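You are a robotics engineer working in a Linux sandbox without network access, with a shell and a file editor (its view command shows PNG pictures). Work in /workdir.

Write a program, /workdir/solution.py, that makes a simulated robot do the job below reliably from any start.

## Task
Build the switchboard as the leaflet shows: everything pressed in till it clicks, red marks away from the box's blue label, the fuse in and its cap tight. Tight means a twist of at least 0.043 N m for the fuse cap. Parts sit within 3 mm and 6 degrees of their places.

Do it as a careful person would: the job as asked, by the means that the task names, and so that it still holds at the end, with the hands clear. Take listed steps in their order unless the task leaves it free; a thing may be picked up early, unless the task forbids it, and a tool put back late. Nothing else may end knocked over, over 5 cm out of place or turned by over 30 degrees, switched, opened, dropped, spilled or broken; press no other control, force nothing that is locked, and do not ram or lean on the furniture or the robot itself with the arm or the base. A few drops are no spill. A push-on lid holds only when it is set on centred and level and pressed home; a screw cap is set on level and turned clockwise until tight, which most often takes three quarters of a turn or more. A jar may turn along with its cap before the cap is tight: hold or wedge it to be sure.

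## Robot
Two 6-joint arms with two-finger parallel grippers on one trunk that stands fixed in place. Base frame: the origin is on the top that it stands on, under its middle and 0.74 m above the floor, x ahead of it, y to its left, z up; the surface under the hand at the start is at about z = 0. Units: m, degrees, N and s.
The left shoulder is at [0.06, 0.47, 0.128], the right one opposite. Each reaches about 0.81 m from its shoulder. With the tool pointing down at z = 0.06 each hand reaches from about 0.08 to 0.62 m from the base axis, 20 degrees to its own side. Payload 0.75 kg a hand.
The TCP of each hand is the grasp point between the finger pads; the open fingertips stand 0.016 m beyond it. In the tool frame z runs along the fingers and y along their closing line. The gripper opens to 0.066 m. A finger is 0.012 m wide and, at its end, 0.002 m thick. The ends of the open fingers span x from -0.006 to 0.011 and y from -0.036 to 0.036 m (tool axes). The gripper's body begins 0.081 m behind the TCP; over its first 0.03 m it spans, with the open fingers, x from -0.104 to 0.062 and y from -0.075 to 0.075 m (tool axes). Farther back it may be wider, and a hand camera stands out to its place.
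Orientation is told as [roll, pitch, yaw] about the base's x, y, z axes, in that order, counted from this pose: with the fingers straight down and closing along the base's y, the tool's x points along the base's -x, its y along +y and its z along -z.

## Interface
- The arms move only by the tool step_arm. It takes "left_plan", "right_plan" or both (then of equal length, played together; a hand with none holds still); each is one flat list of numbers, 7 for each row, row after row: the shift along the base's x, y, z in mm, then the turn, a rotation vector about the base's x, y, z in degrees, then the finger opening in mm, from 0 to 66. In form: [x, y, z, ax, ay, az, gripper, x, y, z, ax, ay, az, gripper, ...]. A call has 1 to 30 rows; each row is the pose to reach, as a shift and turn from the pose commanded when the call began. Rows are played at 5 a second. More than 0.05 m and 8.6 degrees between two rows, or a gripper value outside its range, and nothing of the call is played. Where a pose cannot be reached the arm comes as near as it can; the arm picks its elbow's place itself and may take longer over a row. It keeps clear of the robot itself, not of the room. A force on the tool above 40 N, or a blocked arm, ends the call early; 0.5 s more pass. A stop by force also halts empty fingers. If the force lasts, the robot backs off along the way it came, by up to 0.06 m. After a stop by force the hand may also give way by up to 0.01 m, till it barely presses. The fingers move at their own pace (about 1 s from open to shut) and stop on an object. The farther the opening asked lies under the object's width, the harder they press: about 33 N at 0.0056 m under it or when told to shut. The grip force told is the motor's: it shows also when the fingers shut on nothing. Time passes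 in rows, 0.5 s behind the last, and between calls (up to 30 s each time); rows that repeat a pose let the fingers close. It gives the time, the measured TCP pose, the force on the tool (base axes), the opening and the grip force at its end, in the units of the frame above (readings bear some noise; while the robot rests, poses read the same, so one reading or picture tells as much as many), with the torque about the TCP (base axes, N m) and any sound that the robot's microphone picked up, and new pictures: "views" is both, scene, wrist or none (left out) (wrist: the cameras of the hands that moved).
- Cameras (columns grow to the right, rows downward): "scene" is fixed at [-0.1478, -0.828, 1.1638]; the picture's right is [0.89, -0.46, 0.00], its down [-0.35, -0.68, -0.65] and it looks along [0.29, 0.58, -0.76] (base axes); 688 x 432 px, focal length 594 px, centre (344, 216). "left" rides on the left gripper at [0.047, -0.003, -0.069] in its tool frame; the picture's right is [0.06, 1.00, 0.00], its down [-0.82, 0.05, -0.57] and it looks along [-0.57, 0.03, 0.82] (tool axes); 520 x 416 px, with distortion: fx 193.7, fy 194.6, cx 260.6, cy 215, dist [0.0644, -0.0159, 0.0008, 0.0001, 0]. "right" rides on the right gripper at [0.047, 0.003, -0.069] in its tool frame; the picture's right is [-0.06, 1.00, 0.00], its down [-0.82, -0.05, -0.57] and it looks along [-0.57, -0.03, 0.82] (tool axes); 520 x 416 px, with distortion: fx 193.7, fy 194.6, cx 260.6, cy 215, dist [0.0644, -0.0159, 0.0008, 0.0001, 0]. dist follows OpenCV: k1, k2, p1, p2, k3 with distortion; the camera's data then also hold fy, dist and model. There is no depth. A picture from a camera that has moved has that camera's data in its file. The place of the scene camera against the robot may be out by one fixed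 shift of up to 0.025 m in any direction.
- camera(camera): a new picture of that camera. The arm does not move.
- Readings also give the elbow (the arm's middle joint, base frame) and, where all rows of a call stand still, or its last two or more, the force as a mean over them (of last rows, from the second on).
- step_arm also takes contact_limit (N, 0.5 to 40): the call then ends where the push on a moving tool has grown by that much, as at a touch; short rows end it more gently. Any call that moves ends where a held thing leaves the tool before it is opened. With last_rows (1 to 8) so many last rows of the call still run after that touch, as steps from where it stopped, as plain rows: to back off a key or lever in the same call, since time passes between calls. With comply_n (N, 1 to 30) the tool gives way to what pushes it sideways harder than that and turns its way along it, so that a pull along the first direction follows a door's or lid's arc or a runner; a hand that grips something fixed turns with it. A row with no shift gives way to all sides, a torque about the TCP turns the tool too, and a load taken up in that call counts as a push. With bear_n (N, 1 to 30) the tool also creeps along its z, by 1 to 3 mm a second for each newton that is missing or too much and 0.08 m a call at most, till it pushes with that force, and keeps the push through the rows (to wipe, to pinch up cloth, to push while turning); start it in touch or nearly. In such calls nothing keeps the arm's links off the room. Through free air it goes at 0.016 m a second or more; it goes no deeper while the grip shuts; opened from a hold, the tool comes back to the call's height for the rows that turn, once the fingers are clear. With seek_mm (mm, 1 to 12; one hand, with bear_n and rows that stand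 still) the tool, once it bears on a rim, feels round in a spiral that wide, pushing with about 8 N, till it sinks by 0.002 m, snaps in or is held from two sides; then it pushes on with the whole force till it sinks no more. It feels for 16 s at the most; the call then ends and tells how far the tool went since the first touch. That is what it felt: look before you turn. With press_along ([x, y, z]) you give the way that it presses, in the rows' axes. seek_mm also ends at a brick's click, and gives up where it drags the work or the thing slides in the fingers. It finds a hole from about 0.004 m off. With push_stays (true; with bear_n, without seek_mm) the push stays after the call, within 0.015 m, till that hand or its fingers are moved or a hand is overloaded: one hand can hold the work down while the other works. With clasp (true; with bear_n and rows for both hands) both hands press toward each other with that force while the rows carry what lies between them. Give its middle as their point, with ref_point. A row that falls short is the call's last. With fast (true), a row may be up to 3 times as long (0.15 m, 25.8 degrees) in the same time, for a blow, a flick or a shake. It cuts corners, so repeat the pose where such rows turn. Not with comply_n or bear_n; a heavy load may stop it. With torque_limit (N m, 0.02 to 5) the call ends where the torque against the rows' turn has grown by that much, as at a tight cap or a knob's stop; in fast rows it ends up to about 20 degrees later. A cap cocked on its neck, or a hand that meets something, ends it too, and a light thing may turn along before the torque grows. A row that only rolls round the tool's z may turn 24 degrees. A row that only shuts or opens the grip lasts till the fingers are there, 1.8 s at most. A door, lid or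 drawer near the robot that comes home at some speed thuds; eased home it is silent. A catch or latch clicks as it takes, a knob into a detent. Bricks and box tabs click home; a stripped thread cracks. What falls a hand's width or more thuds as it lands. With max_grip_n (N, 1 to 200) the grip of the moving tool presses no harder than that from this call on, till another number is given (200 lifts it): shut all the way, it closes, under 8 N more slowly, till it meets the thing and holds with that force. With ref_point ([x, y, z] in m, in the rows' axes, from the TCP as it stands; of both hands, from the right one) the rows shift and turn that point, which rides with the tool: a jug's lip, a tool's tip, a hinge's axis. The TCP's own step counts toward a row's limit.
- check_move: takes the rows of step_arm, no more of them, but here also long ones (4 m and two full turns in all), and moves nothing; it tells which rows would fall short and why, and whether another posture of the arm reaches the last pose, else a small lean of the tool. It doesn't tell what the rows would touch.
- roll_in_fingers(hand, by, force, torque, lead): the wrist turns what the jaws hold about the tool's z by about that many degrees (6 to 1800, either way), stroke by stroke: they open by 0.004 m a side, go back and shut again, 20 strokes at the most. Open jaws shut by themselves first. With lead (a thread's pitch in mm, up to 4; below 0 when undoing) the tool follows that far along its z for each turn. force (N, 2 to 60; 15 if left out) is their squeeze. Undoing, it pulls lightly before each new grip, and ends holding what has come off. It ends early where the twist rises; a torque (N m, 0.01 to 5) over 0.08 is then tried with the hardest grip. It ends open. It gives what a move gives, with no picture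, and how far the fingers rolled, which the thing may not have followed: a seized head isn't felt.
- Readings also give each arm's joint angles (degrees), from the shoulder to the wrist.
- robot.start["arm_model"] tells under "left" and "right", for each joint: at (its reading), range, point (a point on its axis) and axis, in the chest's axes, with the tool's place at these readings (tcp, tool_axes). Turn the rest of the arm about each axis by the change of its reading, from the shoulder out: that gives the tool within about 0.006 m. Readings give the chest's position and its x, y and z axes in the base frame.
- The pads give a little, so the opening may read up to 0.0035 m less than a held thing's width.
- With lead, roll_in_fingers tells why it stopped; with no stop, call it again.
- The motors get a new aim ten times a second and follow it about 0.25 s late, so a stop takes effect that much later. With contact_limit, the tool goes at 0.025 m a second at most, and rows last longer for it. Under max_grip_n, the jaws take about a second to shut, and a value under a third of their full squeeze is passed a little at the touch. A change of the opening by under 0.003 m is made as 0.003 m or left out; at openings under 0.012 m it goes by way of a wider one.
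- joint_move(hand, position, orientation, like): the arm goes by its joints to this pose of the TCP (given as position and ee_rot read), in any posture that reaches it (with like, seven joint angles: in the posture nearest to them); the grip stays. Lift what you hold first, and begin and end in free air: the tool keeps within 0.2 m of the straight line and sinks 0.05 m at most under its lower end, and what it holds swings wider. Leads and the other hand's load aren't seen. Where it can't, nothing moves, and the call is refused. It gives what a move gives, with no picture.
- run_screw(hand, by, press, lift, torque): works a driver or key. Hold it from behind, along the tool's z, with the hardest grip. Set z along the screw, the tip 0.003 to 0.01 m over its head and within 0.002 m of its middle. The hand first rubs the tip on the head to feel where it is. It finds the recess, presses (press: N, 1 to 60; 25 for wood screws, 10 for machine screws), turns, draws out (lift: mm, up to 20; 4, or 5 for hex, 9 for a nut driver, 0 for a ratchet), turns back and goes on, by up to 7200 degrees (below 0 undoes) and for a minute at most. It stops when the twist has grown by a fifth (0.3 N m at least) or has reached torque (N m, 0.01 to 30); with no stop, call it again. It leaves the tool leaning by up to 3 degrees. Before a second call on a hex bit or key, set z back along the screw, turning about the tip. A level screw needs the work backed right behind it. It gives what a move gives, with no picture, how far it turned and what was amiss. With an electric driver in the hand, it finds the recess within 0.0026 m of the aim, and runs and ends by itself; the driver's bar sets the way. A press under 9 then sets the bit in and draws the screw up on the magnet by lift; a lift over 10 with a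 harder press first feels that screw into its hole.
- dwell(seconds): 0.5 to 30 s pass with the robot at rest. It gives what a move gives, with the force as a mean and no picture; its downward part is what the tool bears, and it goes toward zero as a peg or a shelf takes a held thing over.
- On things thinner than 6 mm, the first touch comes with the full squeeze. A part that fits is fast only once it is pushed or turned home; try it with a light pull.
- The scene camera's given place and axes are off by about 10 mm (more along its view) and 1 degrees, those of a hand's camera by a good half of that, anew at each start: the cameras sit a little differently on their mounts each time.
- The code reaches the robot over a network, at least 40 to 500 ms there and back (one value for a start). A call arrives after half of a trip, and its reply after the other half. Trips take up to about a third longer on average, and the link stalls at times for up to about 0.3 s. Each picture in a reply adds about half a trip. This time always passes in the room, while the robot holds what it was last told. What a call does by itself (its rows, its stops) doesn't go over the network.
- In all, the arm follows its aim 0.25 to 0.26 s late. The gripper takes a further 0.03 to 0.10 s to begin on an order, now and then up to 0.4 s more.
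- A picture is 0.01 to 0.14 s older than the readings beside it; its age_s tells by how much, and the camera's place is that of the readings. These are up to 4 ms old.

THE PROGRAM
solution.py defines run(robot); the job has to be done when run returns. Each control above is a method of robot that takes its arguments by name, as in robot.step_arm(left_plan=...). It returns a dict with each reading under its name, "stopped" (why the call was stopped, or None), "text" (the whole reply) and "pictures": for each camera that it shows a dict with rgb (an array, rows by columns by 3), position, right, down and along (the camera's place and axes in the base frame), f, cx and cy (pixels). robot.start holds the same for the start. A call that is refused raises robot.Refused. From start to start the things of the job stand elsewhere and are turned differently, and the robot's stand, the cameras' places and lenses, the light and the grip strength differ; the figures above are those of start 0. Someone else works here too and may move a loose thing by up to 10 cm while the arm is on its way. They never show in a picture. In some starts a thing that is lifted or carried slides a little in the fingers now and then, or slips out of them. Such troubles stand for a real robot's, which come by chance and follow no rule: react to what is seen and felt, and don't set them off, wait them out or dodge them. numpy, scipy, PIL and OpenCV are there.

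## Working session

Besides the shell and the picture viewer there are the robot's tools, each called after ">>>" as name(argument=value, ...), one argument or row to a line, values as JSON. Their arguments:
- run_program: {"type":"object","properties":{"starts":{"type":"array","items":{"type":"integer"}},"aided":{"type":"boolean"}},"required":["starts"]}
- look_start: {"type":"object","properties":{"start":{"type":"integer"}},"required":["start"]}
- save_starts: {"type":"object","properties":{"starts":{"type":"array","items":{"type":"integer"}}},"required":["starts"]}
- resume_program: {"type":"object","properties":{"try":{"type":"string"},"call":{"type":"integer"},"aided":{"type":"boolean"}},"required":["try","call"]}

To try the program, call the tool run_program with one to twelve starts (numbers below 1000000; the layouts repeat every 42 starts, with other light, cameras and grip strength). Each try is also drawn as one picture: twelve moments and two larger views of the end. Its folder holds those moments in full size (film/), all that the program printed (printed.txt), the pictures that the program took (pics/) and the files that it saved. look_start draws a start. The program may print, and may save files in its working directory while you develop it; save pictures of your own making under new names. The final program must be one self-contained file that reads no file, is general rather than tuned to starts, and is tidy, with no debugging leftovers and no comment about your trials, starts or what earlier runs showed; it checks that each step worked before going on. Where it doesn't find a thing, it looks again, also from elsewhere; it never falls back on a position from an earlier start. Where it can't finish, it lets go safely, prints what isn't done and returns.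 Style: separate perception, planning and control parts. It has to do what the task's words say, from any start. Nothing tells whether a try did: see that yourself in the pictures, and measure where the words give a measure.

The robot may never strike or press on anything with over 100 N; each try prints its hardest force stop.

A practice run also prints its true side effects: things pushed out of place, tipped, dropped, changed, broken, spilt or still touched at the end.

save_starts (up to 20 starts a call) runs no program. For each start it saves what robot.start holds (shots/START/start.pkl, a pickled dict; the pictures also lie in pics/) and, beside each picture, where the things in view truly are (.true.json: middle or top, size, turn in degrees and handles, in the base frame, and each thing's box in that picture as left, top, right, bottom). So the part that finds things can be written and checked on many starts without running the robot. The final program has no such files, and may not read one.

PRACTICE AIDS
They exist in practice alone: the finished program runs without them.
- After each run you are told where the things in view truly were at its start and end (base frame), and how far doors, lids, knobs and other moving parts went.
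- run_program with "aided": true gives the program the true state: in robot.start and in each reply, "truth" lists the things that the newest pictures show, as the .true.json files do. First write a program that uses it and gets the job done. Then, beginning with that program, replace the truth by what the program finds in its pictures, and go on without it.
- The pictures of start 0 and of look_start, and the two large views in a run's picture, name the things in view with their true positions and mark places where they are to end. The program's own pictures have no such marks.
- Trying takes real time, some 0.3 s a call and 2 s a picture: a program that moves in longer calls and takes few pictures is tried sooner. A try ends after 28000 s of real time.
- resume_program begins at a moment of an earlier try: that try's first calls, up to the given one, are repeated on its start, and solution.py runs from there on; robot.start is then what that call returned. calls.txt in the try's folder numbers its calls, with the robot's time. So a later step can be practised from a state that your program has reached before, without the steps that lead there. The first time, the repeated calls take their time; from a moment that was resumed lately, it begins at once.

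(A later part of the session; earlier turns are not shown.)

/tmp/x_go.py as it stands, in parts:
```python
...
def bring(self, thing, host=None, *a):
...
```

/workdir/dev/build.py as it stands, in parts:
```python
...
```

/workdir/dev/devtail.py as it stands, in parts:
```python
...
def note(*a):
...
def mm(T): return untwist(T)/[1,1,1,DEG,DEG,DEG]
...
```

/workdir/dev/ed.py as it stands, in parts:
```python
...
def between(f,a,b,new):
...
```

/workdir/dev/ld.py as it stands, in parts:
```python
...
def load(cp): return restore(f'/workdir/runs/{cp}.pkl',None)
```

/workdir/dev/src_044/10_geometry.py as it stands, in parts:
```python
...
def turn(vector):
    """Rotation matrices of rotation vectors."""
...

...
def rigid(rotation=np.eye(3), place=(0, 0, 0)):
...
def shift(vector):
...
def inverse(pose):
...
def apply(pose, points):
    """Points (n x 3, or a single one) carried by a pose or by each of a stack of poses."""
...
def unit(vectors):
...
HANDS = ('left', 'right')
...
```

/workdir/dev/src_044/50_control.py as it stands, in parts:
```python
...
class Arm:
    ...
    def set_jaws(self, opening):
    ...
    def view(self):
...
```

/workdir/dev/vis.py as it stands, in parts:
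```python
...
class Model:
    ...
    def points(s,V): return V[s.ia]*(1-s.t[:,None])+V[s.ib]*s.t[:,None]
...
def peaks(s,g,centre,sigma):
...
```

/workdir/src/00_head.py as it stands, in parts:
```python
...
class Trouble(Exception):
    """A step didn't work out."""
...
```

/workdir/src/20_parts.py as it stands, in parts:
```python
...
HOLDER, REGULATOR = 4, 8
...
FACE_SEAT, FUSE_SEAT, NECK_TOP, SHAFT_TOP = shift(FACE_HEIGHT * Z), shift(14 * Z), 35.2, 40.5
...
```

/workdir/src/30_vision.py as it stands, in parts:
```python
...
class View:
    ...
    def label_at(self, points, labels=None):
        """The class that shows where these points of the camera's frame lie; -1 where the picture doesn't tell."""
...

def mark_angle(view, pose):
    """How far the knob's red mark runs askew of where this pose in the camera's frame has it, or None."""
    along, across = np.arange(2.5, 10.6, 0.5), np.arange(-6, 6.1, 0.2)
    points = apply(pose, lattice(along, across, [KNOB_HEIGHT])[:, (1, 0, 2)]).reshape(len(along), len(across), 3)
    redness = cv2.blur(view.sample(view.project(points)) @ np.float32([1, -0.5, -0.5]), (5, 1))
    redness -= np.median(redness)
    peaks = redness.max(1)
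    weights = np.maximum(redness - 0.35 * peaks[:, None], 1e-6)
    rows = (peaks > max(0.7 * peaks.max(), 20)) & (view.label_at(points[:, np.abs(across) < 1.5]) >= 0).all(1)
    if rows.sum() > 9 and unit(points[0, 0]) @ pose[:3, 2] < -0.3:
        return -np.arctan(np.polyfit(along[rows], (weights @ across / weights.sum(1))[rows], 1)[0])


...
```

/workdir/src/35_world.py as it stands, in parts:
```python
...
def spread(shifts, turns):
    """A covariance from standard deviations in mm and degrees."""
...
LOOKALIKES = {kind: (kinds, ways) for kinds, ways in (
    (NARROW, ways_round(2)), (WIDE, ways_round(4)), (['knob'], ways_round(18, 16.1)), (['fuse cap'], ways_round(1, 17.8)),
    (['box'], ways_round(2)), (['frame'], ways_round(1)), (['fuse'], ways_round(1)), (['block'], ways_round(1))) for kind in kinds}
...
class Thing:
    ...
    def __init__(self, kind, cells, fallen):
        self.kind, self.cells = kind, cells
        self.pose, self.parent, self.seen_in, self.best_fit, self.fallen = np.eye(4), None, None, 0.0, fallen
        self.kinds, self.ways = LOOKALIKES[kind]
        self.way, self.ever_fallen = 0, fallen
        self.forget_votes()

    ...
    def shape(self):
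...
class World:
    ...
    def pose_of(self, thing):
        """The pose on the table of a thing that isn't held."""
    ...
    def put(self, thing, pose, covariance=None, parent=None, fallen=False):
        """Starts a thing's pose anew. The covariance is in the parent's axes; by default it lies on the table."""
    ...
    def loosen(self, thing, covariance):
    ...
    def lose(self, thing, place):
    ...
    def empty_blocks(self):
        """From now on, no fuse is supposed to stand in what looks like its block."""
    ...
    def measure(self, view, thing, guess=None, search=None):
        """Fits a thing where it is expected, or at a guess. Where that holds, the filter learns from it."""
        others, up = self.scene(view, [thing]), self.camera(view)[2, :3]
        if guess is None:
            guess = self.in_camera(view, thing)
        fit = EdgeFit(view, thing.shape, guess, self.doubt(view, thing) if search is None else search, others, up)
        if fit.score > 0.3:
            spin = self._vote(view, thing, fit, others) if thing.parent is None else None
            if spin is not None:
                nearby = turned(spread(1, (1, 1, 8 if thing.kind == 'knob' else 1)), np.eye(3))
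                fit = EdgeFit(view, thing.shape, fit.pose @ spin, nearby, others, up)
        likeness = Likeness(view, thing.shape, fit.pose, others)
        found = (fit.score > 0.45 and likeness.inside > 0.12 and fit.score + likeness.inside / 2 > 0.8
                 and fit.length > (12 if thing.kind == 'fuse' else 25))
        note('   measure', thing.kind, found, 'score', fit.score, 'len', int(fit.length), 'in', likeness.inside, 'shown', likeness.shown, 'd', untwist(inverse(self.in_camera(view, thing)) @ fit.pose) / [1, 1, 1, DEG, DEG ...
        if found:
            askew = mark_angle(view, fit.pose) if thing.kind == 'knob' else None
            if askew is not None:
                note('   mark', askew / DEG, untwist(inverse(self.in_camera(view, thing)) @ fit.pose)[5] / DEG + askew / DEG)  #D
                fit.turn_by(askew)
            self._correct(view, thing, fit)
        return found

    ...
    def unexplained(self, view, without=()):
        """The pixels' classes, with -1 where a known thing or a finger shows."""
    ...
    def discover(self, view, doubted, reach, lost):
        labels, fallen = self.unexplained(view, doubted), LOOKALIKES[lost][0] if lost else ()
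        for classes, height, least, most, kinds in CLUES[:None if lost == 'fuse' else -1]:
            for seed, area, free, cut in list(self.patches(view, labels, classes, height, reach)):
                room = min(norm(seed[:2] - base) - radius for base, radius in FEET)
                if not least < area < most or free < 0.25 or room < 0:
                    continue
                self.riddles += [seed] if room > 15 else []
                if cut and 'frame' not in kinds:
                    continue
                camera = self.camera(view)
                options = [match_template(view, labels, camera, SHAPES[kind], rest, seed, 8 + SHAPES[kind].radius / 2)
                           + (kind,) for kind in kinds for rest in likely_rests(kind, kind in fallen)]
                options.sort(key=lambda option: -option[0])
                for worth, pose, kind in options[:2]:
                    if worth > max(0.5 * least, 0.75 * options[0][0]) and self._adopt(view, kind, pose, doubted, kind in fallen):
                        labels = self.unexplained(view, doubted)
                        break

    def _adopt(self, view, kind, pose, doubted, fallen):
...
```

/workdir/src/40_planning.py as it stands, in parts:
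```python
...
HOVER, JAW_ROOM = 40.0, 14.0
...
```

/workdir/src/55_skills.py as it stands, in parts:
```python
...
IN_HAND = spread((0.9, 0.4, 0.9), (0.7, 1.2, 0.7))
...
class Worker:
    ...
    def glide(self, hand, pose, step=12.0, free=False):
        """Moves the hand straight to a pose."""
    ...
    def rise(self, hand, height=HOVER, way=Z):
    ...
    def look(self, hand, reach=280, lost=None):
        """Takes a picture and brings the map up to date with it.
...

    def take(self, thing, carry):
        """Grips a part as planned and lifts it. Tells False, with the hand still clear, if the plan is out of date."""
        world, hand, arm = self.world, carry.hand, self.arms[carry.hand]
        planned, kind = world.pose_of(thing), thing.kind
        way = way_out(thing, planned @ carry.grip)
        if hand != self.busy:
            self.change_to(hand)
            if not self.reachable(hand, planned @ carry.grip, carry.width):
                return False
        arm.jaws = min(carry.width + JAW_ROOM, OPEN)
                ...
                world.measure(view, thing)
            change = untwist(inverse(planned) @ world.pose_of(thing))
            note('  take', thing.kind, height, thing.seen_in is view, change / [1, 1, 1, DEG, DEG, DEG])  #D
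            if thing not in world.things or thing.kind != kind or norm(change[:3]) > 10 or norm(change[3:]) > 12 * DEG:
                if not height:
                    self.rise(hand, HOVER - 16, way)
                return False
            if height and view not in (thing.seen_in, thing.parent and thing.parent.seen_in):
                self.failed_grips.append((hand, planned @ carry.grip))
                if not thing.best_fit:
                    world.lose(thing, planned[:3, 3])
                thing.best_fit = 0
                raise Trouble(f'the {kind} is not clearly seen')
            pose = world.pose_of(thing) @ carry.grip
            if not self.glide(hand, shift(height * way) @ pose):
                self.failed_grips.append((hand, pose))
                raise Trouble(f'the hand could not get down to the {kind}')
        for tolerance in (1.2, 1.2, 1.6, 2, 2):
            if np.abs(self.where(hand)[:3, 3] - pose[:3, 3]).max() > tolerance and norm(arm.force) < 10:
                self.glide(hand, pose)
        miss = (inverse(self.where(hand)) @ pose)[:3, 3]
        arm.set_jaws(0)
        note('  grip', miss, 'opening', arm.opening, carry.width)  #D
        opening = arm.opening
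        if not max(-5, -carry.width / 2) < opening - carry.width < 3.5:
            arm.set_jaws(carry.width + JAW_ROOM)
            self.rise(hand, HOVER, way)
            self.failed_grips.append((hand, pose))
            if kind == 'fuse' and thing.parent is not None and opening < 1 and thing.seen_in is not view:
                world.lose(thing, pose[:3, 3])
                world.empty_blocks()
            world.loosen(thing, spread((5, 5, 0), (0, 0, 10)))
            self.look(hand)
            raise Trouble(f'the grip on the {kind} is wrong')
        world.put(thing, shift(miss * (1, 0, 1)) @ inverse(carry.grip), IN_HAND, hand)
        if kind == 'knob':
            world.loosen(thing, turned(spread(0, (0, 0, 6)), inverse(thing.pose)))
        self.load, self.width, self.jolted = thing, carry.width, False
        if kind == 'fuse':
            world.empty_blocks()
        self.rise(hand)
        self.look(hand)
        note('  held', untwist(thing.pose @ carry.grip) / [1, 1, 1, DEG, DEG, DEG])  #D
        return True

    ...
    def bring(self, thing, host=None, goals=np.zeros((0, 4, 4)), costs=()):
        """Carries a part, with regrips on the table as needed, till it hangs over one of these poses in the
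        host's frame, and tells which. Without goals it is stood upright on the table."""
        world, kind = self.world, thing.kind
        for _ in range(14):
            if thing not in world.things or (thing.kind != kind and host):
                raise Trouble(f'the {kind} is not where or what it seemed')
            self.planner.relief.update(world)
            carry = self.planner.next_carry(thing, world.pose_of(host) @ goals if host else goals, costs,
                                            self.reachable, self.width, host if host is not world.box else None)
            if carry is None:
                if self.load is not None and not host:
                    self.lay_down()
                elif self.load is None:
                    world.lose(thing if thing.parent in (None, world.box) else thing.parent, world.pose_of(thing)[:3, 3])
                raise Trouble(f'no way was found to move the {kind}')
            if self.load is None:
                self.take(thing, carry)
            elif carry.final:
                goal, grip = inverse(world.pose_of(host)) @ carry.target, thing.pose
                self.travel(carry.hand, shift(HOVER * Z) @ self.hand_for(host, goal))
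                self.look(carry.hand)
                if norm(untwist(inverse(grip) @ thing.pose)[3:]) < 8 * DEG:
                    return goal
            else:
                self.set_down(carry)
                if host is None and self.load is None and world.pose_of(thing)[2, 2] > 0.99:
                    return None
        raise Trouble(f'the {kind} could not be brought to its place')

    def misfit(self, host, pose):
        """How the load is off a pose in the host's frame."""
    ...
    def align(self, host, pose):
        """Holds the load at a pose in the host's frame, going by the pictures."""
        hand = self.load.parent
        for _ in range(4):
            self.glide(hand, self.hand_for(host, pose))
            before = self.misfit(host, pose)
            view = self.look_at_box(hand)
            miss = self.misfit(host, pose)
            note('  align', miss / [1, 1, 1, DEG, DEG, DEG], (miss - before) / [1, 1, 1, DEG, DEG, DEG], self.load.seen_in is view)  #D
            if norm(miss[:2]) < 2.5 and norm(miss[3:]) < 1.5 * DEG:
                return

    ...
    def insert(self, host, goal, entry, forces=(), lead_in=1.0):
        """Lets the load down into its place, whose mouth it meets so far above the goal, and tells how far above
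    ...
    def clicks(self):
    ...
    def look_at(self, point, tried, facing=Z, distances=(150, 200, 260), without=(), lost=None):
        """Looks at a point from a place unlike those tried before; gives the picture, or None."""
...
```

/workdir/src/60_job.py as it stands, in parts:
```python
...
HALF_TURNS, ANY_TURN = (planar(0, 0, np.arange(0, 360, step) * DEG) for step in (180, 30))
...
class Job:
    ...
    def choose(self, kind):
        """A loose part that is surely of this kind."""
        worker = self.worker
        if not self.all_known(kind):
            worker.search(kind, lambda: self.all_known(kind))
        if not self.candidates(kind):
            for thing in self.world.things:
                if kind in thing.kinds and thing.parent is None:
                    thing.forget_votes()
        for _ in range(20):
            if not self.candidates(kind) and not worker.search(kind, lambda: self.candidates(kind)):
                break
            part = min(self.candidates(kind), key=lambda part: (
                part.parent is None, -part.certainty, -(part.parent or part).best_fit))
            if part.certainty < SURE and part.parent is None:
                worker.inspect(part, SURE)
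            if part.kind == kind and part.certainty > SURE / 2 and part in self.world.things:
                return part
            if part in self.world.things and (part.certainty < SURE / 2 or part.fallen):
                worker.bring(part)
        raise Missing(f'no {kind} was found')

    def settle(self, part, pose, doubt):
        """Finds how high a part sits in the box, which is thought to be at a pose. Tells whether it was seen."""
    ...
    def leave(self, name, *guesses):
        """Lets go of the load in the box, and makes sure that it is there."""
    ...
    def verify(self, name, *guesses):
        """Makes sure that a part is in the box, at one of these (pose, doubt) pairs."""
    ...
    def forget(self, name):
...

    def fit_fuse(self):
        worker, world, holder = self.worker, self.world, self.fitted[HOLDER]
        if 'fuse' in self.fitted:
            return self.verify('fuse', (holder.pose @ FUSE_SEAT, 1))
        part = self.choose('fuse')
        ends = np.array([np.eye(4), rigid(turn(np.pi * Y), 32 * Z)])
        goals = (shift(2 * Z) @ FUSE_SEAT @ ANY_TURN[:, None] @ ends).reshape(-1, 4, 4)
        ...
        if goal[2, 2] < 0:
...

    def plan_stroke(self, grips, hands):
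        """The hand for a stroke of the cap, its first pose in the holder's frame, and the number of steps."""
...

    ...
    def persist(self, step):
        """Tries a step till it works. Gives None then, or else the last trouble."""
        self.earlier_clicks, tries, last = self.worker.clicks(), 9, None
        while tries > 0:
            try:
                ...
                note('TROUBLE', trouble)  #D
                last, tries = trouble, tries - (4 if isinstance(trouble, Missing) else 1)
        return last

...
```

View /workdir/m1.png

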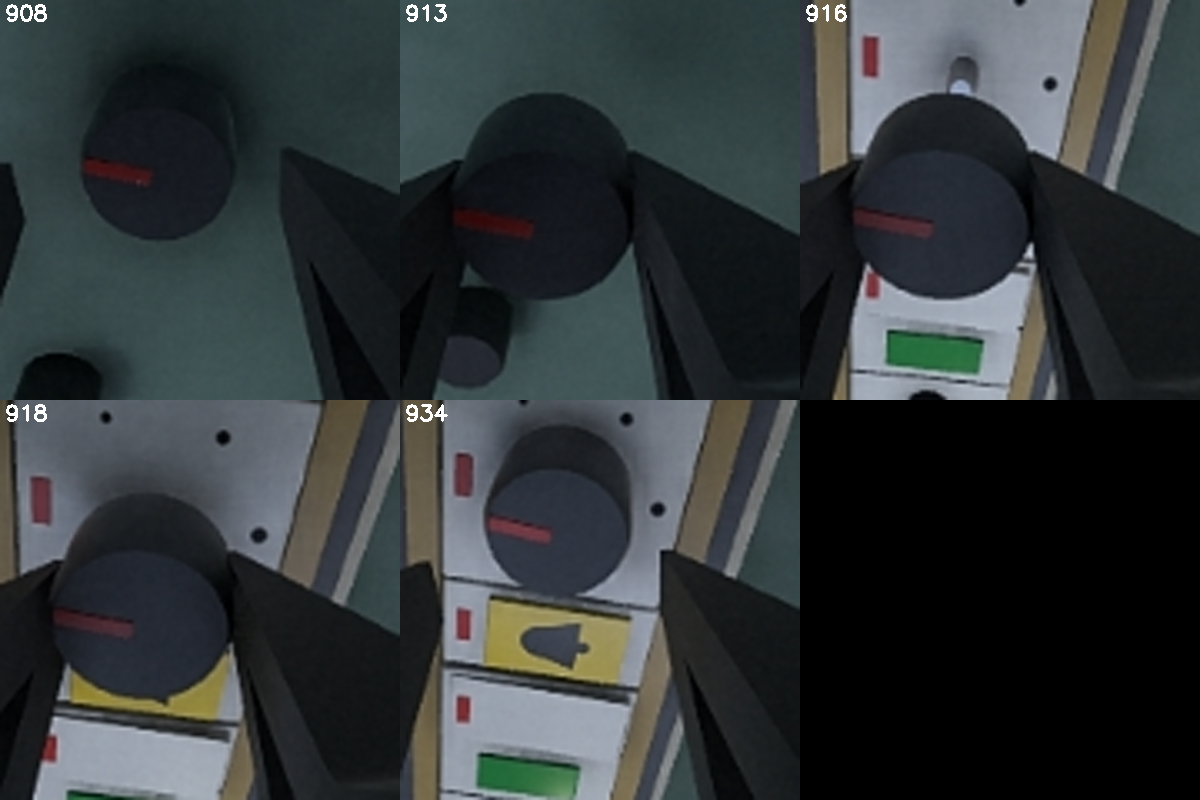

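```bash
cd /workdir; cp -r src dev/src_052; dev/e <<'E'
sub(V,'''def mark_angle(view, pose):
''','''def mark_angle(view, pose, held):
''')
sub(V,'''    rows = (peaks > max(0.7 * peaks.max(), 20)) & (view.label_at(points[:, np.abs(across) < 1.5]) >= 0).all(1)
''','''    in_sight = held | (view.label_at(points[:, np.abs(across) < 1.5]) >= 0).all(1)
    rows = in_sight & (peaks > max(0.7 * peaks.max(), 20))
''')
sub(W,"askew = mark_angle(view, fit.pose) if","askew = mark_angle(view, fit.pose, thing.parent in HANDS) if")
sub(W,"self.way, self.ever_fallen = 0, fallen","self.way, self.ever_fallen, self.failed_grips = 0, fallen, 0")
sub(W,'''        labels, fallen = self.unexplained(view, doubted), LOOKALIKES[lost][0] if lost else ()
''','''        labels = self.unexplained(view, doubted)
        fallen = [*(LOOKALIKES[lost][0] if lost else ()), *(kind for thing in doubted if thing.ever_fallen for kind in thing.kinds)]
''')
sub(S,'''    def take(self, thing, carry):
''','''    def lose_sight_of(self, thing):
        """Drops a part from the map, or the block that it stands in, so that it is sought anew."""
        self.world.lose(thing if thing.parent in (None, self.world.box) else thing.parent, self.world.pose_of(thing)[:3, 3])

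    def give_up_grip(self, thing, hand, pose, why):
        self.failed_grips.append((hand, pose))
        thing.failed_grips += 1
        if thing.failed_grips > 1:
            self.lose_sight_of(thing)
        raise Trouble(why)

    def take(self, thing, carry):
''')
between(S,'''                self.failed_grips.append((hand, planned @ carry.grip))
''','''        for tolerance in (1.2''','''                self.give_up_grip(thing, hand, planned @ carry.grip, f'the {kind} is not clearly seen')
            pose = world.pose_of(thing) @ carry.grip
            if not self.glide(hand, shift(height * way) @ pose):
                self.give_up_grip(thing, hand, pose, f'the hand could not get down to the {kind}')
''')
between(S,'''        if not max(-5, -carry.width / 2) < opening''','''        world.put(thing, shift(miss''','''        if not max(-5, -carry.width / 2) < opening - carry.width < 2:
            arm.set_jaws(carry.width + JAW_ROOM)
            self.rise(hand, HOVER, way)
            if kind == 'fuse' and thing.parent is not None and opening < 1 and thing.seen_in is not view:
                self.lose_sight_of(thing)
                world.empty_blocks()
            world.loosen(thing, spread((5, 5, 0), (0, 0, 10)))
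            self.look(hand)
            self.give_up_grip(thing, hand, pose, f'the grip on the {kind} is wrong')
''')
sub(S,'''        self.load, self.width, self.jolted = thing, carry.width, False
''','''        self.load, self.width, self.jolted = thing, carry.width, False
        thing.seen_in, thing.failed_grips = None, 0
''')
sub(S,'''                    world.lose(thing if thing.parent in (None, world.box) else thing.parent, world.pose_of(thing)[:3, 3])
''','''                    self.lose_sight_of(thing)
''')
sub(S,'''            miss = self.misfit(host, pose)
            note('  align\'''','''            if self.load.seen_in is None and self.load.kind != 'fuse':
                self.load.ever_fallen = True
                raise Trouble(f'the {self.load.kind} is not held as it should be')
            miss = self.misfit(host, pose)
            note('  align\'''')
sub(J,"part.parent is None, -part.certainty,","part.parent is None, part.failed_grips, -part.certainty,")
between(J,"    def fit_fuse(self):","    def plan_stroke",'''    def insert_fuse(self):
        worker, world, holder, fuse = self.worker, self.world, self.fitted[HOLDER], self.choose('fuse')
        ends = np.array([np.eye(4), rigid(turn(np.pi * Y), 32 * Z)])
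        goals = (shift(2 * Z) @ FUSE_SEAT @ ANY_TURN[:, None] @ ends).reshape(-1, 4, 4)
        goal = worker.bring(fuse, holder, goals, np.zeros(len(goals)))
        if goal[2, 2] < 0:
            goal = goal @ ends[1]
            world.put(fuse, fuse.pose @ ends[1], IN_HAND, fuse.parent)
        worker.insert(holder, goal, NECK_TOP - goal[2, 3], lead_in=1.8)
        self.leave('fuse', (holder.pose @ FUSE_SEAT, 1))

    def fit_fuse(self):
        """A fuse that had fallen is checked from several sides: from one, it may seem to stand though it lies on the neck."""
        seat = self.fitted[HOLDER].pose @ FUSE_SEAT
        if 'fuse' in self.fitted:
            self.verify('fuse', (seat, 1))
        else:
            self.insert_fuse()
        fuse, tried = self.fitted['fuse'], []
        top = apply(self.world.pose_of(fuse), fuse.shape.high * Z)
        sightings = (side for side in (-X, Y, -Y, X, Z)
                     if self.worker.look_at(top, tried, unit(side + 0.8 * Z), (120, 150), [fuse]) and self.settle(fuse, seat, 1))
        if fuse.ever_fallen and len(list(itertools.islice(sightings, 2))) < 2:
            self.forget('fuse')
        note('  SEATED fuse', len(tried), mm(inverse(seat) @ fuse.pose))  #D

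''')
sub(J,"self.worker.clicks(), 9, None","self.worker.clicks(), 12, None")
sub(J,"tries - (4 if","tries - (5 if")
E
cat dev/x_fuse.py; cat dev/x_drop.py; cat dev/go.sh; cat dev/x_go.py
```

```text
def run(robot):
    job = restore('/workdir/runs/044_start330/cp_2.pkl', robot)
    w = job.world; k = job.worker; k.troubles = Trouble, robot.Refused, np.linalg.LinAlgError
    for t in w.things: t.ever_fallen = False
    job.planner.relief.update(w)
    f = job.choose('fuse'); block = f.parent
    k.bring(f, block, (shift((9, 3, 17)) @ ANY_TURN), np.zeros(12))
    hand = f.parent
    pose = shift(w.pose_of(block)[:3, 3] + (9, 3, 15.5) - (k.where(hand) @ f.pose)[:3, 3]) @ k.where(hand)
    k.glide(hand, shift(4 * Z) @ pose); k.lower(hand, pose)
    k.release(); k.rise(hand, 80); w.lose(f, pose[:3, 3] + (20, 20, 0))
    job.persist = lambda step: step()

    job.work(list(job.steps())[-2:-1])

_follow = Worker.follow
_state = dict(step=0, done=set(), rng=None)
CHANCE = {'knob': 0.5, 'fuse cap': 0.5, 'fuse': 0.6, 'frame': 0.4}
def follow(self, hand, path, free):
    rng = _state['rng']
    if self.load is not None and len(path) > 8 and _state['step'] not in _state['done'] and _sys._getframe(1).f_code.co_name == 'travel':
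        _state['done'].add(_state['step'])
        if rng.random() < CHANCE.get(self.load.kind, 0.15):
            where = np.array([apply(self.world.hand_pose(hand, q) @ self.load.pose, self.load.shape.middle) for q in path])
            over = np.flatnonzero(self.world.box.shape.distance(apply(inverse(self.world.box.pose), where * (1, 1, 0) + 20 * Z)) < 5)
            k = rng.choice(over) if len(over) and rng.random() < (0.4 if self.load.kind in ('knob', 'fuse', 'fuse cap') else 0.9) else rng.integers(2, len(path))
            arm = self.arms[hand]; _follow(self, hand, path[:max(k, 1)], True)
            note('DROP', self.load.kind, where[max(k, 1) - 1].round(), 'in box', apply(inverse(self.world.box.pose), where[max(k, 1) - 1]).round())
            arm.jaws = OPEN; arm.play(list(arm.aim(np.array(path[max(k, 1) - 1:k + 3]), 0)) + [arm.aim(path[min(k + 2, len(path) - 1)], 0)] * 3); self.rise(hand, 20); arm.set_jaws(0)
            self.check_load(hand)
    return _follow(self, hand, path, free)
Worker.follow = follow
_persist = Job.persist
def persist(self, step):
    _state['step'] += 1
    return _persist(self, step)
Job.persist = persist
def run(robot):
    _state['rng'] = np.random.default_rng(int(abs(robot.start['left_position'][0] * 1e4 + robot.start['right_position'][1] * 3e4)) + 1)
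    job = Job(robot)
    job.work(list(job.steps()))
#!/bin/bash
# go.sh RUN LEFT [cpname]: builds a program that goes on from a checkpoint, and tells the call
cd /workdir; cp=${3:-$2}; sed "s#CP#$1/cp_$cp#; s#LEFT#$2#" dev/x_go.py > /tmp/x_go.py; python dev/build.py /tmp/x_go.py; grep "CHECKPOINT $cp " runs/$1/notes.txt

def run(robot):
    job = restore('/workdir/runs/CP.pkl', robot)
    for t in job.world.things: t.fallen = getattr(t, "fallen", False)
    job.worker.troubles = Trouble, robot.Refused, np.linalg.LinAlgError
    job.earlier_clicks = job.worker.clicks()
    for arm in job.worker.arms.values(): arm.adrift = getattr(arm, 'adrift', False)
    for t in job.world.things: t.fallen = getattr(t, "fallen", False)
    job.work(list(job.steps())[-LEFT:])
```

```bash
cd /workdir; sed "s/CHANCE = .*/CHANCE = {'knob': 0.3, 'fuse cap': 0.6, 'fuse': 1.0}/; s/CHANCE.get(self.load.kind, 0.15)/CHANCE.get(self.load.kind, 0)/" dev/x_drop.py > dev/x_drop2.py; python dev/build.py dev/x_drop2.py; python -c "import solution"
```

```text
2764 lines
```

>>> run_program(
  starts=[350,351,352,353,354,355,356,357,358,359],
)

```text
start 350: the program ran to its end; ended at 2251 s after 1276 calls; force stops 0; side effects: none; picture: runs/053_start350/film.png
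truly, at the start (base frame, m): switchboard box middle [0.29, -0.019, 0.02], turned 83.0 degrees; cartridge fuse middle [0.195, -0.248, 0.021], turned -67.0 degrees; switch module middle [0.47, 0.103, 0.011], turned 9.0 degrees; socket module middle [0.381, 0.12, 0.016], turned -175.0 degrees; switch module middle [0.283, 0.224, 0.011], turned 121.0 degrees; socket module middle [0.451, -0.151, 0.016], turned -131.0 degrees; fuse holder module middle [0.13, -0.008, 0.011], turned 8.0 degrees; pilot light module middle [0.232, 0.122, 0.01], turned -61.0 degrees; switch module middle [0.142, 0.188, 0.011], turned -46.0 degrees; bell push module middle [0.143, 0.118, 0.01], turned -118.0 degrees; fan regulator module middle [0.085, -0.35, 0.021], turned -86.0 degrees; regulator knob middle [0.469, -0.078, 0.008], turned 125.0 degrees; fuse cap middle [0.299, -0.459, 0.009], turned -62.0 degrees; cover frame middle [0.405, 0.266, 0.004], turned 72.0 degrees; cover frame middle [0.322, -0.293, 0.004], turned -74.0 degrees; switchboard leaflet middle [0.619, -0.045, 0.133], turned -90.0 degrees
truly, at the end (base frame, m): switchboard box middle [0.291, -0.024, 0.02], turned 82.0 degrees; cartridge fuse middle [0.322, -0.085, 0.045], turned -115.0 degrees; switch module middle [0.244, -0.075, 0.035], turned 82.0 degrees; socket module middle [0.258, 0.025, 0.034], turned 82.0 degrees; switch module middle [0.328, -0.041, 0.036], turned 82.0 degrees; socket module middle [0.249, -0.041, 0.034], turned 82.0 degrees; fuse holder module middle [0.321, -0.085, 0.036], turned -98.0 degrees; pilot light module middle [0.324, -0.063, 0.034], turned 82.0 degrees; switch module middle [0.253, -0.008, 0.035], turned 82.0 degrees; bell push module middle [0.33, -0.018, 0.035],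 turned 82.0 degrees; fan regulator module middle [0.335, 0.015, 0.039], turned 82.0 degrees; regulator knob middle [0.335, 0.015, 0.058], turned 80.0 degrees; fuse cap middle [0.321, -0.085, 0.058], turned 78.0 degrees; cover frame middle [0.329, -0.03, 0.044], turned 82.0 degrees; cover frame middle [0.252, -0.019, 0.044], turned 82.0 degrees; long lamp stem middle [0.21, 0.55, 0.04], turned -90.0 degrees

start 351: the program ran to its end; ended at 2417 s after 1143 calls; force stops 0; side effects: none; picture: runs/053_start351/film.png
truly, at the start (base frame, m): switchboard box middle [0.278, -0.103, 0.02], turned 94.0 degrees; cartridge fuse middle [0.394, -0.4, 0.021], turned -119.0 degrees; switch module middle [0.466, 0.087, 0.011], turned 60.0 degrees; socket module middle [0.109, -0.106, 0.016], turned 0.0 degrees; switch module middle [0.147, -0.046, 0.011], turned 178.0 degrees; socket module middle [0.416, -0.204, 0.016], turned 160.0 degrees; fuse holder module middle [0.336, 0.26, 0.011], turned 149.0 degrees; pilot light module middle [0.126, 0.168, 0.01], turned 154.0 degrees; switch module middle [0.386, 0.039, 0.011], turned -55.0 degrees; bell push module middle [0.204, 0.157, 0.01], turned 33.0 degrees; fan regulator module middle [0.299, -0.34, 0.021], turned -108.0 degrees; regulator knob middle [0.419, -0.089, 0.008], turned 137.0 degrees; fuse cap middle [0.221, -0.448, 0.009], turned -18.0 degrees; cover frame middle [0.462, 0.215, 0.004], turned -71.0 degrees; cover frame middle [0.134, -0.283, 0.004], turned -85.0 degrees; fuse block middle [0.394, -0.4, 0.008], turned -119.0 degrees
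truly, at the end (base frame, m): switchboard box middle [0.276, -0.109, 0.02], turned 94.0 degrees; cartridge fuse middle [0.319, -0.162, 0.045], turned -102.0 degrees; switch module middle [0.316, -0.117, 0.036], turned 94.0 degrees; socket module middle [0.235, -0.066, 0.034], turned 94.0 degrees; switch module middle [0.241, -0.167, 0.036], turned 94.0 degrees; socket module middle [0.239, -0.134, 0.034], turned 93.0 degrees; fuse holder module middle [0.318, -0.162, 0.036], turned -86.0 degrees; pilot light module middle [0.317, -0.14, 0.035], turned 94.0 degrees; switch module middle [0.236, -0.1, 0.036], turned 94.0 degrees; bell push module middle [0.314, -0.095, 0.035], turned 94.0 degrees; fan regulator module middle [0.312, -0.061, 0.039], turned 93.0 degrees; regulator knob middle [0.312, -0.061, 0.058], turned 94.0 degrees; fuse cap middle [0.318, -0.162, 0.058], turned 17.0 degrees; cover frame middle [0.315, -0.106, 0.044], turned -87.0 degrees; cover frame middle [0.237, -0.111, 0.044], turned 94.0 degrees; long lamp stem middle [0.21, 0.5, 0.04], turned -90.0 degrees

start 352: the program ran to its end; ended at 2179 s after 1300 calls; force stops 0; side effects: none; picture: runs/053_start352/film.png
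truly, at the start (base frame, m): switchboard box middle [0.3, 0.055, 0.02], turned -90.0 degrees; cartridge fuse middle [0.299, -0.305, 0.021], turned -97.0 degrees; switch module middle [0.173, 0.089, 0.011], turned -138.0 degrees; socket module middle [0.028, -0.295, 0.016], turned 90.0 degrees; switch module middle [0.416, 0.101, 0.011], turned 49.0 degrees; socket module middle [0.473, -0.107, 0.016], turned -157.0 degrees; fuse holder module middle [0.25, 0.346, 0.011], turned -57.0 degrees; pilot light module middle [0.448, 0.211, 0.01], turned 107.0 degrees; switch module middle [0.067, 0.162, 0.011], turned -136.0 degrees; bell push module middle [0.313, 0.2, 0.01], turned -40.0 degrees; fan regulator module middle [0.203, -0.076, 0.021], turned -89.0 degrees; regulator knob middle [0.199, -0.225, 0.008], turned 175.0 degrees; fuse cap middle [0.457, 0.002, 0.009], turned -144.0 degrees; cover frame middle [0.369, 0.387, 0.004], turned 54.0 degrees; cover frame middle [0.491, -0.264, 0.004], turned -9.0 degrees; fuse block middle [0.299, -0.305, 0.008], turned -97.0 degrees
truly, at the end (base frame, m): switchboard box middle [0.299, 0.055, 0.02], turned -90.0 degrees; switch module middle [0.26, 0.067, 0.036], turned -90.0 degrees; socket module middle [0.338, 0.01, 0.034], turned -90.0 degrees; switch module middle [0.338, 0.044, 0.036], turned -90.0 degrees; socket module middle [0.338, 0.078, 0.034], turned -91.0 degrees; fuse holder module middle [0.26, 0.112, 0.036], turned 90.0 degrees; pilot light module middle [0.26, 0.089, 0.035], turned 90.0 degrees; switch module middle [0.338, 0.111, 0.036], turned -91.0 degrees; bell push module middle [0.26, 0.044, 0.035], turned -90.0 degrees; fan regulator module middle [0.26, 0.011, 0.039], turned -90.0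 degrees; regulator knob middle [0.26, 0.011, 0.058], turned -91.0 degrees; fuse cap middle [0.26, 0.112, 0.058], turned 5.0 degrees; cover frame middle [0.26, 0.056, 0.044], turned -90.0 degrees; cover frame middle [0.338, 0.055, 0.044], turned -90.0 degrees; lamp oil bowl middle [0.33, 0.565, 0.012], turned -90.0 degrees; wide lamp collar middle [0.21, 0.57, 0.006], turned -90.0 degrees

start 353: the program ran to its end; ended at 5524 s after 2212 calls; force stops 0; side effects: none; picture: runs/053_start353/film.png
truly, at the start (base frame, m): switchboard box middle [0.216, 0.007, 0.02], turned 145.0 degrees; switch module middle [0.275, 0.196, 0.011], turned 169.0 degrees; socket module middle [0.532, -0.355, 0.016], turned -157.0 degrees; switch module middle [0.471, 0.333, 0.011], turned 33.0 degrees; socket module middle [0.487, -0.076, 0.016], turned -14.0 degrees; fuse holder module middle [0.398, -0.13, 0.011], turned -64.0 degrees; pilot light module middle [0.214, 0.286, 0.01], turned 30.0 degrees; switch module middle [0.351, 0.27, 0.011], turned 41.0 degrees; bell push module middle [0.514, 0.031, 0.01], turned 139.0 degrees; fan regulator module middle [0.291, -0.272, 0.021], turned 109.0 degrees; regulator knob middle [0.327, -0.204, 0.008], turned -102.0 degrees; fuse cap middle [0.132, -0.186, 0.009], turned -82.0 degrees; cover frame middle [0.445, 0.152, 0.004], turned -34.0 degrees; cover frame middle [0.508, -0.196, 0.004], turned -92.0 degrees; fuse block middle [0.262, -0.339, 0.008], turned -90.0 degrees; switchboard leaflet middle [0.663, 0.018, 0.133], turned -90.0 degrees
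truly, at the end (base frame, m): switchboard box middle [0.216, 0.006, 0.02], turned 146.0 degrees; switch module middle [0.185, -0.02, 0.035], turned 146.0 degrees; socket module middle [0.213, -0.039, 0.034], turned 146.0 degrees; switch module middle [0.248, 0.032, 0.035], turned 146.0 degrees; socket module middle [0.157, -0.001, 0.034], turned 145.0 degrees; fuse holder module middle [0.285, 0.006, 0.036], turned -34.0 degrees; pilot light module middle [0.267, 0.019, 0.034], turned -34.0 degrees; switch module middle [0.241, -0.058, 0.035], turned 146.0 degrees; bell push module middle [0.229, 0.044, 0.035], turned 146.0 degrees; fan regulator module middle [0.201, 0.063, 0.039], turned 146.0 degrees; regulator knob middle [0.201, 0.063, 0.058], turned 145.0 degrees; fuse cap middle [0.132, -0.186, 0.009], turned -82.0 degrees; cover frame middle [0.194, -0.026, 0.044], turned -34.0 degrees; cover frame middle [0.239, 0.038, 0.044], turned 146.0 degrees; wide lamp collar middle [0.26, 0.52, 0.006], turned -90.0 degrees; long lamp stem middle [0.26, 0.6, 0.04], turned -90.0 degrees
Stopped: no fuse was found. Not done: fuse, fuse cap

start 354: the program ran to its end; ended at 2559 s after 1083 calls; force stops 0; side effects: none; picture: runs/053_start354/film.png
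truly, at the start (base frame, m): switchboard box middle [0.393, -0.003, 0.02], turned -92.0 degrees; switch module middle [0.524, 0.09, 0.011], turned 4.0 degrees; switch module middle [0.195, 0.39, 0.011], turned 159.0 degrees; socket module middle [0.447, -0.38, 0.016], turned -106.0 degrees; fuse holder module middle [0.213, -0.101, 0.011], turned 164.0 degrees; pilot light module middle [0.323, 0.178, 0.01], turned 5.0 degrees; switch module middle [0.229, 0.047, 0.011], turned -98.0 degrees; bell push module middle [0.287, 0.298, 0.01], turned 41.0 degrees; fan regulator module middle [0.277, -0.198, 0.021], turned -42.0 degrees; regulator knob middle [0.19, 0.109, 0.008], turned -3.0 degrees; fuse cap middle [0.537, -0.035, 0.009], turned -128.0 degrees; cover frame middle [0.487, 0.265, 0.004], turned -88.0 degrees; cover frame middle [0.442, -0.223, 0.004], turned -95.0 degrees; fuse block middle [0.291, -0.283, 0.008], turned -106.0 degrees; switchboard leaflet middle [0.669, 0.005, 0.133], turned -90.0 degrees
truly, at the end (base frame, m): switchboard box middle [0.393, -0.002, 0.02], turned -92.0 degrees; cartridge fuse middle [0.393, -0.056, 0.043], turned -13.0 degrees; switch module middle [0.431, -0.014, 0.035], turned -92.0 degrees; socket module middle [0.43, -0.048, 0.034], turned -92.0 degrees; switch module middle [0.354, 0.011, 0.036], turned -92.0 degrees; socket module middle [0.433, 0.019, 0.034], turned -92.0 degrees; fuse holder module middle [0.356, 0.056, 0.036], turned 88.0 degrees; pilot light module middle [0.355, 0.034, 0.034], turned -92.0 degrees; switch module middle [0.434, 0.053, 0.036], turned -92.0 degrees; bell push module middle [0.353, -0.011, 0.035], turned -92.0 degrees; fan regulator module middle [0.352, -0.045, 0.039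], turned -92.0 degrees; regulator knob middle [0.352, -0.045, 0.058], turned -92.0 degrees; fuse cap middle [0.537, -0.035, 0.009], turned -128.0 degrees; cover frame middle [0.354, 0.0, 0.044], turned -92.0 degrees; cover frame middle [0.432, -0.003, 0.044], turned -92.0 degrees; wide lamp collar middle [0.26, 0.52, 0.006], turned -90.0 degrees
Stopped: no way was found to move the fuse. Not done: fuse, fuse cap

start 355: the program ran to its end; ended at 2125 s after 1168 calls; force stops 0; side effects: none; picture: runs/053_start355/film.png
truly, at the start (base frame, m): switchboard box middle [0.354, 0.085, 0.02], turned -7.0 degrees; cartridge fuse middle [0.237, -0.248, 0.021], turned -118.0 degrees; switch module middle [0.14, 0.098, 0.011], turned 7.0 degrees; socket module middle [0.079, -0.257, 0.016], turned -77.0 degrees; switch module middle [0.327, 0.413, 0.011], turned 172.0 degrees; socket module middle [0.154, -0.183, 0.016], turned -6.0 degrees; fuse holder module middle [0.469, 0.221, 0.011], turned 131.0 degrees; pilot light module middle [0.302, 0.276, 0.01], turned 179.0 degrees; switch module middle [0.061, 0.229, 0.011], turned 33.0 degrees; bell push module middle [0.226, 0.343, 0.01], turned 80.0 degrees; fan regulator module middle [0.193, -0.094, 0.021], turned -51.0 degrees; regulator knob middle [0.154, -0.265, 0.008], turned 61.0 degrees; fuse cap middle [0.521, -0.247, 0.009], turned -153.0 degrees; cover frame middle [0.482, 0.384, 0.004], turned 105.0 degrees; cover frame middle [0.307, -0.109, 0.004], turned -125.0 degrees; fuse block middle [0.237, -0.248, 0.008], turned -118.0 degrees
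truly, at the end (base frame, m): switchboard box middle [0.354, 0.088, 0.02], turned -8.0 degrees; switch module middle [0.304, 0.135, 0.035], turned -9.0 degrees; socket module middle [0.337, 0.129, 0.034], turned -8.0 degrees; switch module middle [0.37, 0.125, 0.035], turned -9.0 degrees; socket module middle [0.404, 0.12, 0.034], turned -8.0 degrees; fuse holder module middle [0.292, 0.058, 0.036], turned -9.0 degrees; pilot light module middle [0.314, 0.054, 0.035], turned -8.0 degrees; switch module middle [0.337, 0.051, 0.035], turned -9.0 degrees; bell push module middle [0.359, 0.048, 0.035], turned -8.0 degrees; fan regulator module middle [0.392, 0.042, 0.039], turned -8.0 degrees; regulator knob middle [0.392, 0.042, 0.058], turned -9.0 degrees; fuse cap middle [0.292, 0.058, 0.058], turned 93.0 degrees; cover frame middle [0.348, 0.049, 0.044], turned 171.0 degrees; cover frame middle [0.359, 0.126, 0.044], turned -8.0 degrees; lamp oil bowl middle [0.33, 0.565, 0.012], turned -90.0 degrees; wide lamp collar middle [0.21, 0.57, 0.006], turned -90.0 degrees

start 356: the program ran to its end; ended at 2675 s after 1175 calls; force stops 0; side effects: none; picture: runs/053_start356/film.png
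truly, at the start (base frame, m): switchboard box middle [0.411, -0.243, 0.02], turned -88.0 degrees; switch module middle [0.305, -0.011, 0.011], turned 75.0 degrees; socket module middle [0.225, -0.413, 0.016], turned -139.0 degrees; switch module middle [0.201, -0.242, 0.011], turned -21.0 degrees; socket module middle [0.163, -0.603, 0.016], turned 0.0 degrees; fuse holder module middle [0.175, 0.007, 0.011], turned -155.0 degrees; pilot light module middle [0.463, -0.03, 0.01], turned 5.0 degrees; switch module middle [0.243, -0.094, 0.011], turned -173.0 degrees; bell push module middle [0.204, -0.16, 0.01], turned -173.0 degrees; fan regulator module middle [0.374, -0.601, 0.021], turned 100.0 degrees; regulator knob middle [0.259, -0.352, 0.008], turned -92.0 degrees; fuse cap middle [0.424, -0.365, 0.009], turned 178.0 degrees; cover frame middle [0.263, 0.191, 0.004], turned 156.0 degrees; cover frame middle [0.478, -0.472, 0.004], turned -120.0 degrees; lamp finial middle [0.4, 0.425, 0.024], turned -90.0 degrees; lamp foot middle [0.33, 0.525, 0.03], turned -90.0 degrees
truly, at the end (base frame, m): switchboard box middle [0.41, -0.246, 0.02], turned -87.0 degrees; switch module middle [0.446, -0.187, 0.035], turned -87.0 degrees; socket module middle [0.448, -0.221, 0.034], turned -87.0 degrees; switch module middle [0.37, -0.236, 0.035], turned -87.0 degrees; socket module middle [0.451, -0.289, 0.034], turned -88.0 degrees; fuse holder module middle [0.368, -0.191, 0.036], turned -87.0 degrees; pilot light module middle [0.369, -0.214, 0.035], turned 93.0 degrees; switch module middle [0.449, -0.255, 0.036], turned -87.0 degrees; bell push module middle [0.371, -0.259, 0.035], turned -87.0 degrees; fan regulator module middle [0.373, -0.292, 0.039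], turned -87.0 degrees; regulator knob middle [0.373, -0.292, 0.058], turned -88.0 degrees; fuse cap middle [0.368, -0.191, 0.058], turned 117.0 degrees; cover frame middle [0.371, -0.247, 0.044], turned -87.0 degrees; cover frame middle [0.449, -0.244, 0.044], turned 93.0 degrees; long lamp stem middle [0.26, 0.4, 0.04], turned -90.0 degrees; fuse block middle [0.359, -0.48, 0.008], turned -125.0 degrees

start 357: the program ran to its end; ended at 2196 s after 1100 calls; force stops 0; side effects: none; picture: runs/053_start357/film.png
truly, at the start (base frame, m): switchboard box middle [0.387, 0.0, 0.02], turned -91.0 degrees; cartridge fuse middle [0.363, -0.23, 0.021], turned -122.0 degrees; switch module middle [0.512, -0.057, 0.011], turned -43.0 degrees; socket module middle [0.139, -0.147, 0.016], turned 80.0 degrees; switch module middle [0.468, 0.18, 0.011], turned 90.0 degrees; socket module middle [0.495, -0.136, 0.016], turned -176.0 degrees; fuse holder module middle [0.16, 0.044, 0.011], turned -19.0 degrees; pilot light module middle [0.128, 0.276, 0.01], turned 65.0 degrees; switch module middle [0.29, 0.37, 0.011], turned 29.0 degrees; bell push module middle [0.387, 0.19, 0.01], turned 11.0 degrees; fan regulator module middle [0.271, -0.369, 0.021], turned 103.0 degrees; regulator knob middle [0.242, -0.189, 0.008], turned -71.0 degrees; fuse cap middle [0.388, -0.134, 0.009], turned -8.0 degrees; cover frame middle [0.457, 0.329, 0.004], turned -60.0 degrees; cover frame middle [0.488, -0.309, 0.004], turned 3.0 degrees; fuse block middle [0.363, -0.23, 0.008], turned -122.0 degrees
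truly, at the end (base frame, m): switchboard box middle [0.387, 0.001, 0.02], turned -93.0 degrees; switch module middle [0.348, 0.014, 0.036], turned -93.0 degrees; socket module middle [0.424, -0.046, 0.034], turned -93.0 degrees; switch module middle [0.425, -0.013, 0.035], turned -93.0 degrees; socket module middle [0.427, 0.021, 0.034], turned -93.0 degrees; fuse holder module middle [0.35, 0.059, 0.036], turned 87.0 degrees; pilot light module middle [0.349, 0.036, 0.034], turned 87.0 degrees; switch module middle [0.428, 0.055, 0.035], turned -93.0 degrees; bell push module middle [0.347, -0.009, 0.035], turned -93.0 degrees; fan regulator module middle [0.346, -0.043, 0.039], turned -93.0 degrees; regulator knob middle [0.346, -0.043, 0.058], turned -93.0 degrees; fuse cap middle [0.35, 0.059, 0.058], turned -3.0 degrees; cover frame middle [0.348, 0.002, 0.044], turned -93.0 degrees; cover frame middle [0.426, -0.001, 0.044], turned -92.0 degrees; wide lamp collar middle [0.26, 0.52, 0.006], turned -90.0 degrees; long lamp stem middle [0.26, 0.6, 0.04], turned -90.0 degrees

start 358: the program ran to its end; ended at 715 s after 353 calls; force stops 0; side effects: none; picture: runs/053_start358/film.png
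truly, at the start (base frame, m): switchboard box middle [0.345, 0.057, 0.02], turned -87.0 degrees; cartridge fuse middle [0.47, -0.243, 0.021], turned -111.0 degrees; switch module middle [0.478, 0.114, 0.011], turned 173.0 degrees; socket module middle [0.212, -0.334, 0.016], turned 30.0 degrees; switch module middle [0.394, 0.266, 0.011], turned -178.0 degrees; socket module middle [0.291, -0.251, 0.016], turned 146.0 degrees; fuse holder module middle [0.214, 0.132, 0.011], turned 23.0 degrees; pilot light module middle [0.108, 0.12, 0.01], turned -40.0 degrees; switch module middle [0.315, 0.236, 0.011], turned -131.0 degrees; bell push module middle [0.324, 0.46, 0.01], turned -49.0 degrees; fan regulator module middle [0.218, -0.161, 0.021], turned 129.0 degrees; regulator knob middle [0.464, 0.042, 0.008], turned -57.0 degrees; fuse cap middle [0.12, -0.27, 0.009], turned 169.0 degrees; cover frame middle [0.551, 0.336, 0.004], turned 180.0 degrees; cover frame middle [0.383, -0.138, 0.004], turned 154.0 degrees; fuse block middle [0.47, -0.243, 0.008], turned -111.0 degrees
truly, at the end (base frame, m): switchboard box middle [0.346, 0.056, 0.02], turned -87.0 degrees; switch module middle [0.478, 0.114, 0.011], turned 173.0 degrees; socket module middle [0.212, -0.334, 0.016], turned 30.0 degrees; switch module middle [0.303, 0.408, 0.017], turned 15.0 degrees; socket module middle [0.384, 0.081, 0.034], turned -87.0 degrees; fuse holder module middle [0.214, 0.132, 0.011], turned 23.0 degrees; pilot light module middle [0.108, 0.12, 0.01], turned -40.0 degrees; switch module middle [0.382, 0.114, 0.035], turned -87.0 degrees; bell push module middle [0.324, 0.46, 0.01], turned -49.0 degrees; fan regulator module middle [0.218, -0.161, 0.021], turned 129.0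 degrees; regulator knob middle [0.464, 0.042, 0.008], turned -57.0 degrees; fuse cap middle [0.12, -0.27, 0.009], turned 169.0 degrees; cover frame middle [0.551, 0.336, 0.004], turned 180.0 degrees; cover frame middle [0.383, -0.138, 0.004], turned 154.0 degrees; wide lamp collar middle [0.26, 0.57, 0.006], turned -90.0 degrees; lamp oil bowl middle [0.38, 0.565, 0.012], turned -90.0 degrees
Stopped: the grip on the switch is wrong. Not done: module 3 (switch), module 4 (socket), module 5 (fuse holder), module 6 (pilot light), module 7 (switch), module 8 (bell push), module 9 (regulator), cover frame 1, cover frame 2, knob, fuse, fuse cap

start 359: the program ran to its end; ended at 2963 s after 1765 calls; force stops 0; side effects: none; picture: runs/053_start359/film.png
truly, at the start (base frame, m): switchboard box middle [0.448, -0.008, 0.02], turned 179.0 degrees; cartridge fuse middle [0.406, -0.293, 0.021], turned -57.0 degrees; switch module middle [0.168, -0.052, 0.011], turned 40.0 degrees; socket module middle [0.245, -0.373, 0.016], turned -112.0 degrees; switch module middle [0.256, 0.163, 0.011], turned -32.0 degrees; socket module middle [0.303, -0.023, 0.016], turned 130.0 degrees; fuse holder module middle [0.258, 0.054, 0.011], turned 90.0 degrees; pilot light module middle [0.35, 0.372, 0.01], turned -103.0 degrees; switch module middle [0.262, 0.271, 0.011], turned -177.0 degrees; bell push module middle [0.465, 0.135, 0.01], turned -50.0 degrees; fan regulator module middle [0.329, -0.498, 0.021], turned -68.0 degrees; regulator knob middle [0.228, -0.197, 0.008], turned 58.0 degrees; fuse cap middle [0.431, -0.166, 0.009], turned -124.0 degrees; cover frame middle [0.357, 0.257, 0.004], turned 82.0 degrees; cover frame middle [0.549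, -0.359, 0.004], turned 46.0 degrees; fuse block middle [0.406, -0.293, 0.008], turned -57.0 degrees
truly, at the end (base frame, m): switchboard box middle [0.452, -0.009, 0.02], turned 178.0 degrees; switch module middle [0.439, -0.048, 0.035], turned 178.0 degrees; socket module middle [0.405, -0.047, 0.034], turned 178.0 degrees; switch module middle [0.507, -0.051, 0.035], turned 178.0 degrees; socket module middle [0.473, -0.049, 0.034], turned 178.0 degrees; fuse holder module middle [0.51, 0.028, 0.036], turned 178.0 degrees; pilot light module middle [0.487, 0.029, 0.035], turned 178.0 degrees; switch module middle [0.465, 0.03, 0.035], turned 178.0 degrees; bell push module middle [0.442, 0.03, 0.036], turned 178.0 degrees; fan regulator module middle [0.408, 0.031, 0.039], turned 178.0 degrees; regulator knob middle [0.408, 0.031, 0.058], turned 178.0 degrees; fuse cap middle [0.51, 0.028, 0.058], turned -53.0 degrees; cover frame middle [0.453, 0.03, 0.044], turned 178.0 degrees; cover frame middle [0.45, -0.048, 0.044], turned 178.0 degrees; long lamp stem middle [0.26, 0.55, 0.04], turned -90.0 degrees; wide lamp collar middle [0.26, 0.47, 0.006], turned -90.0 degrees
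```

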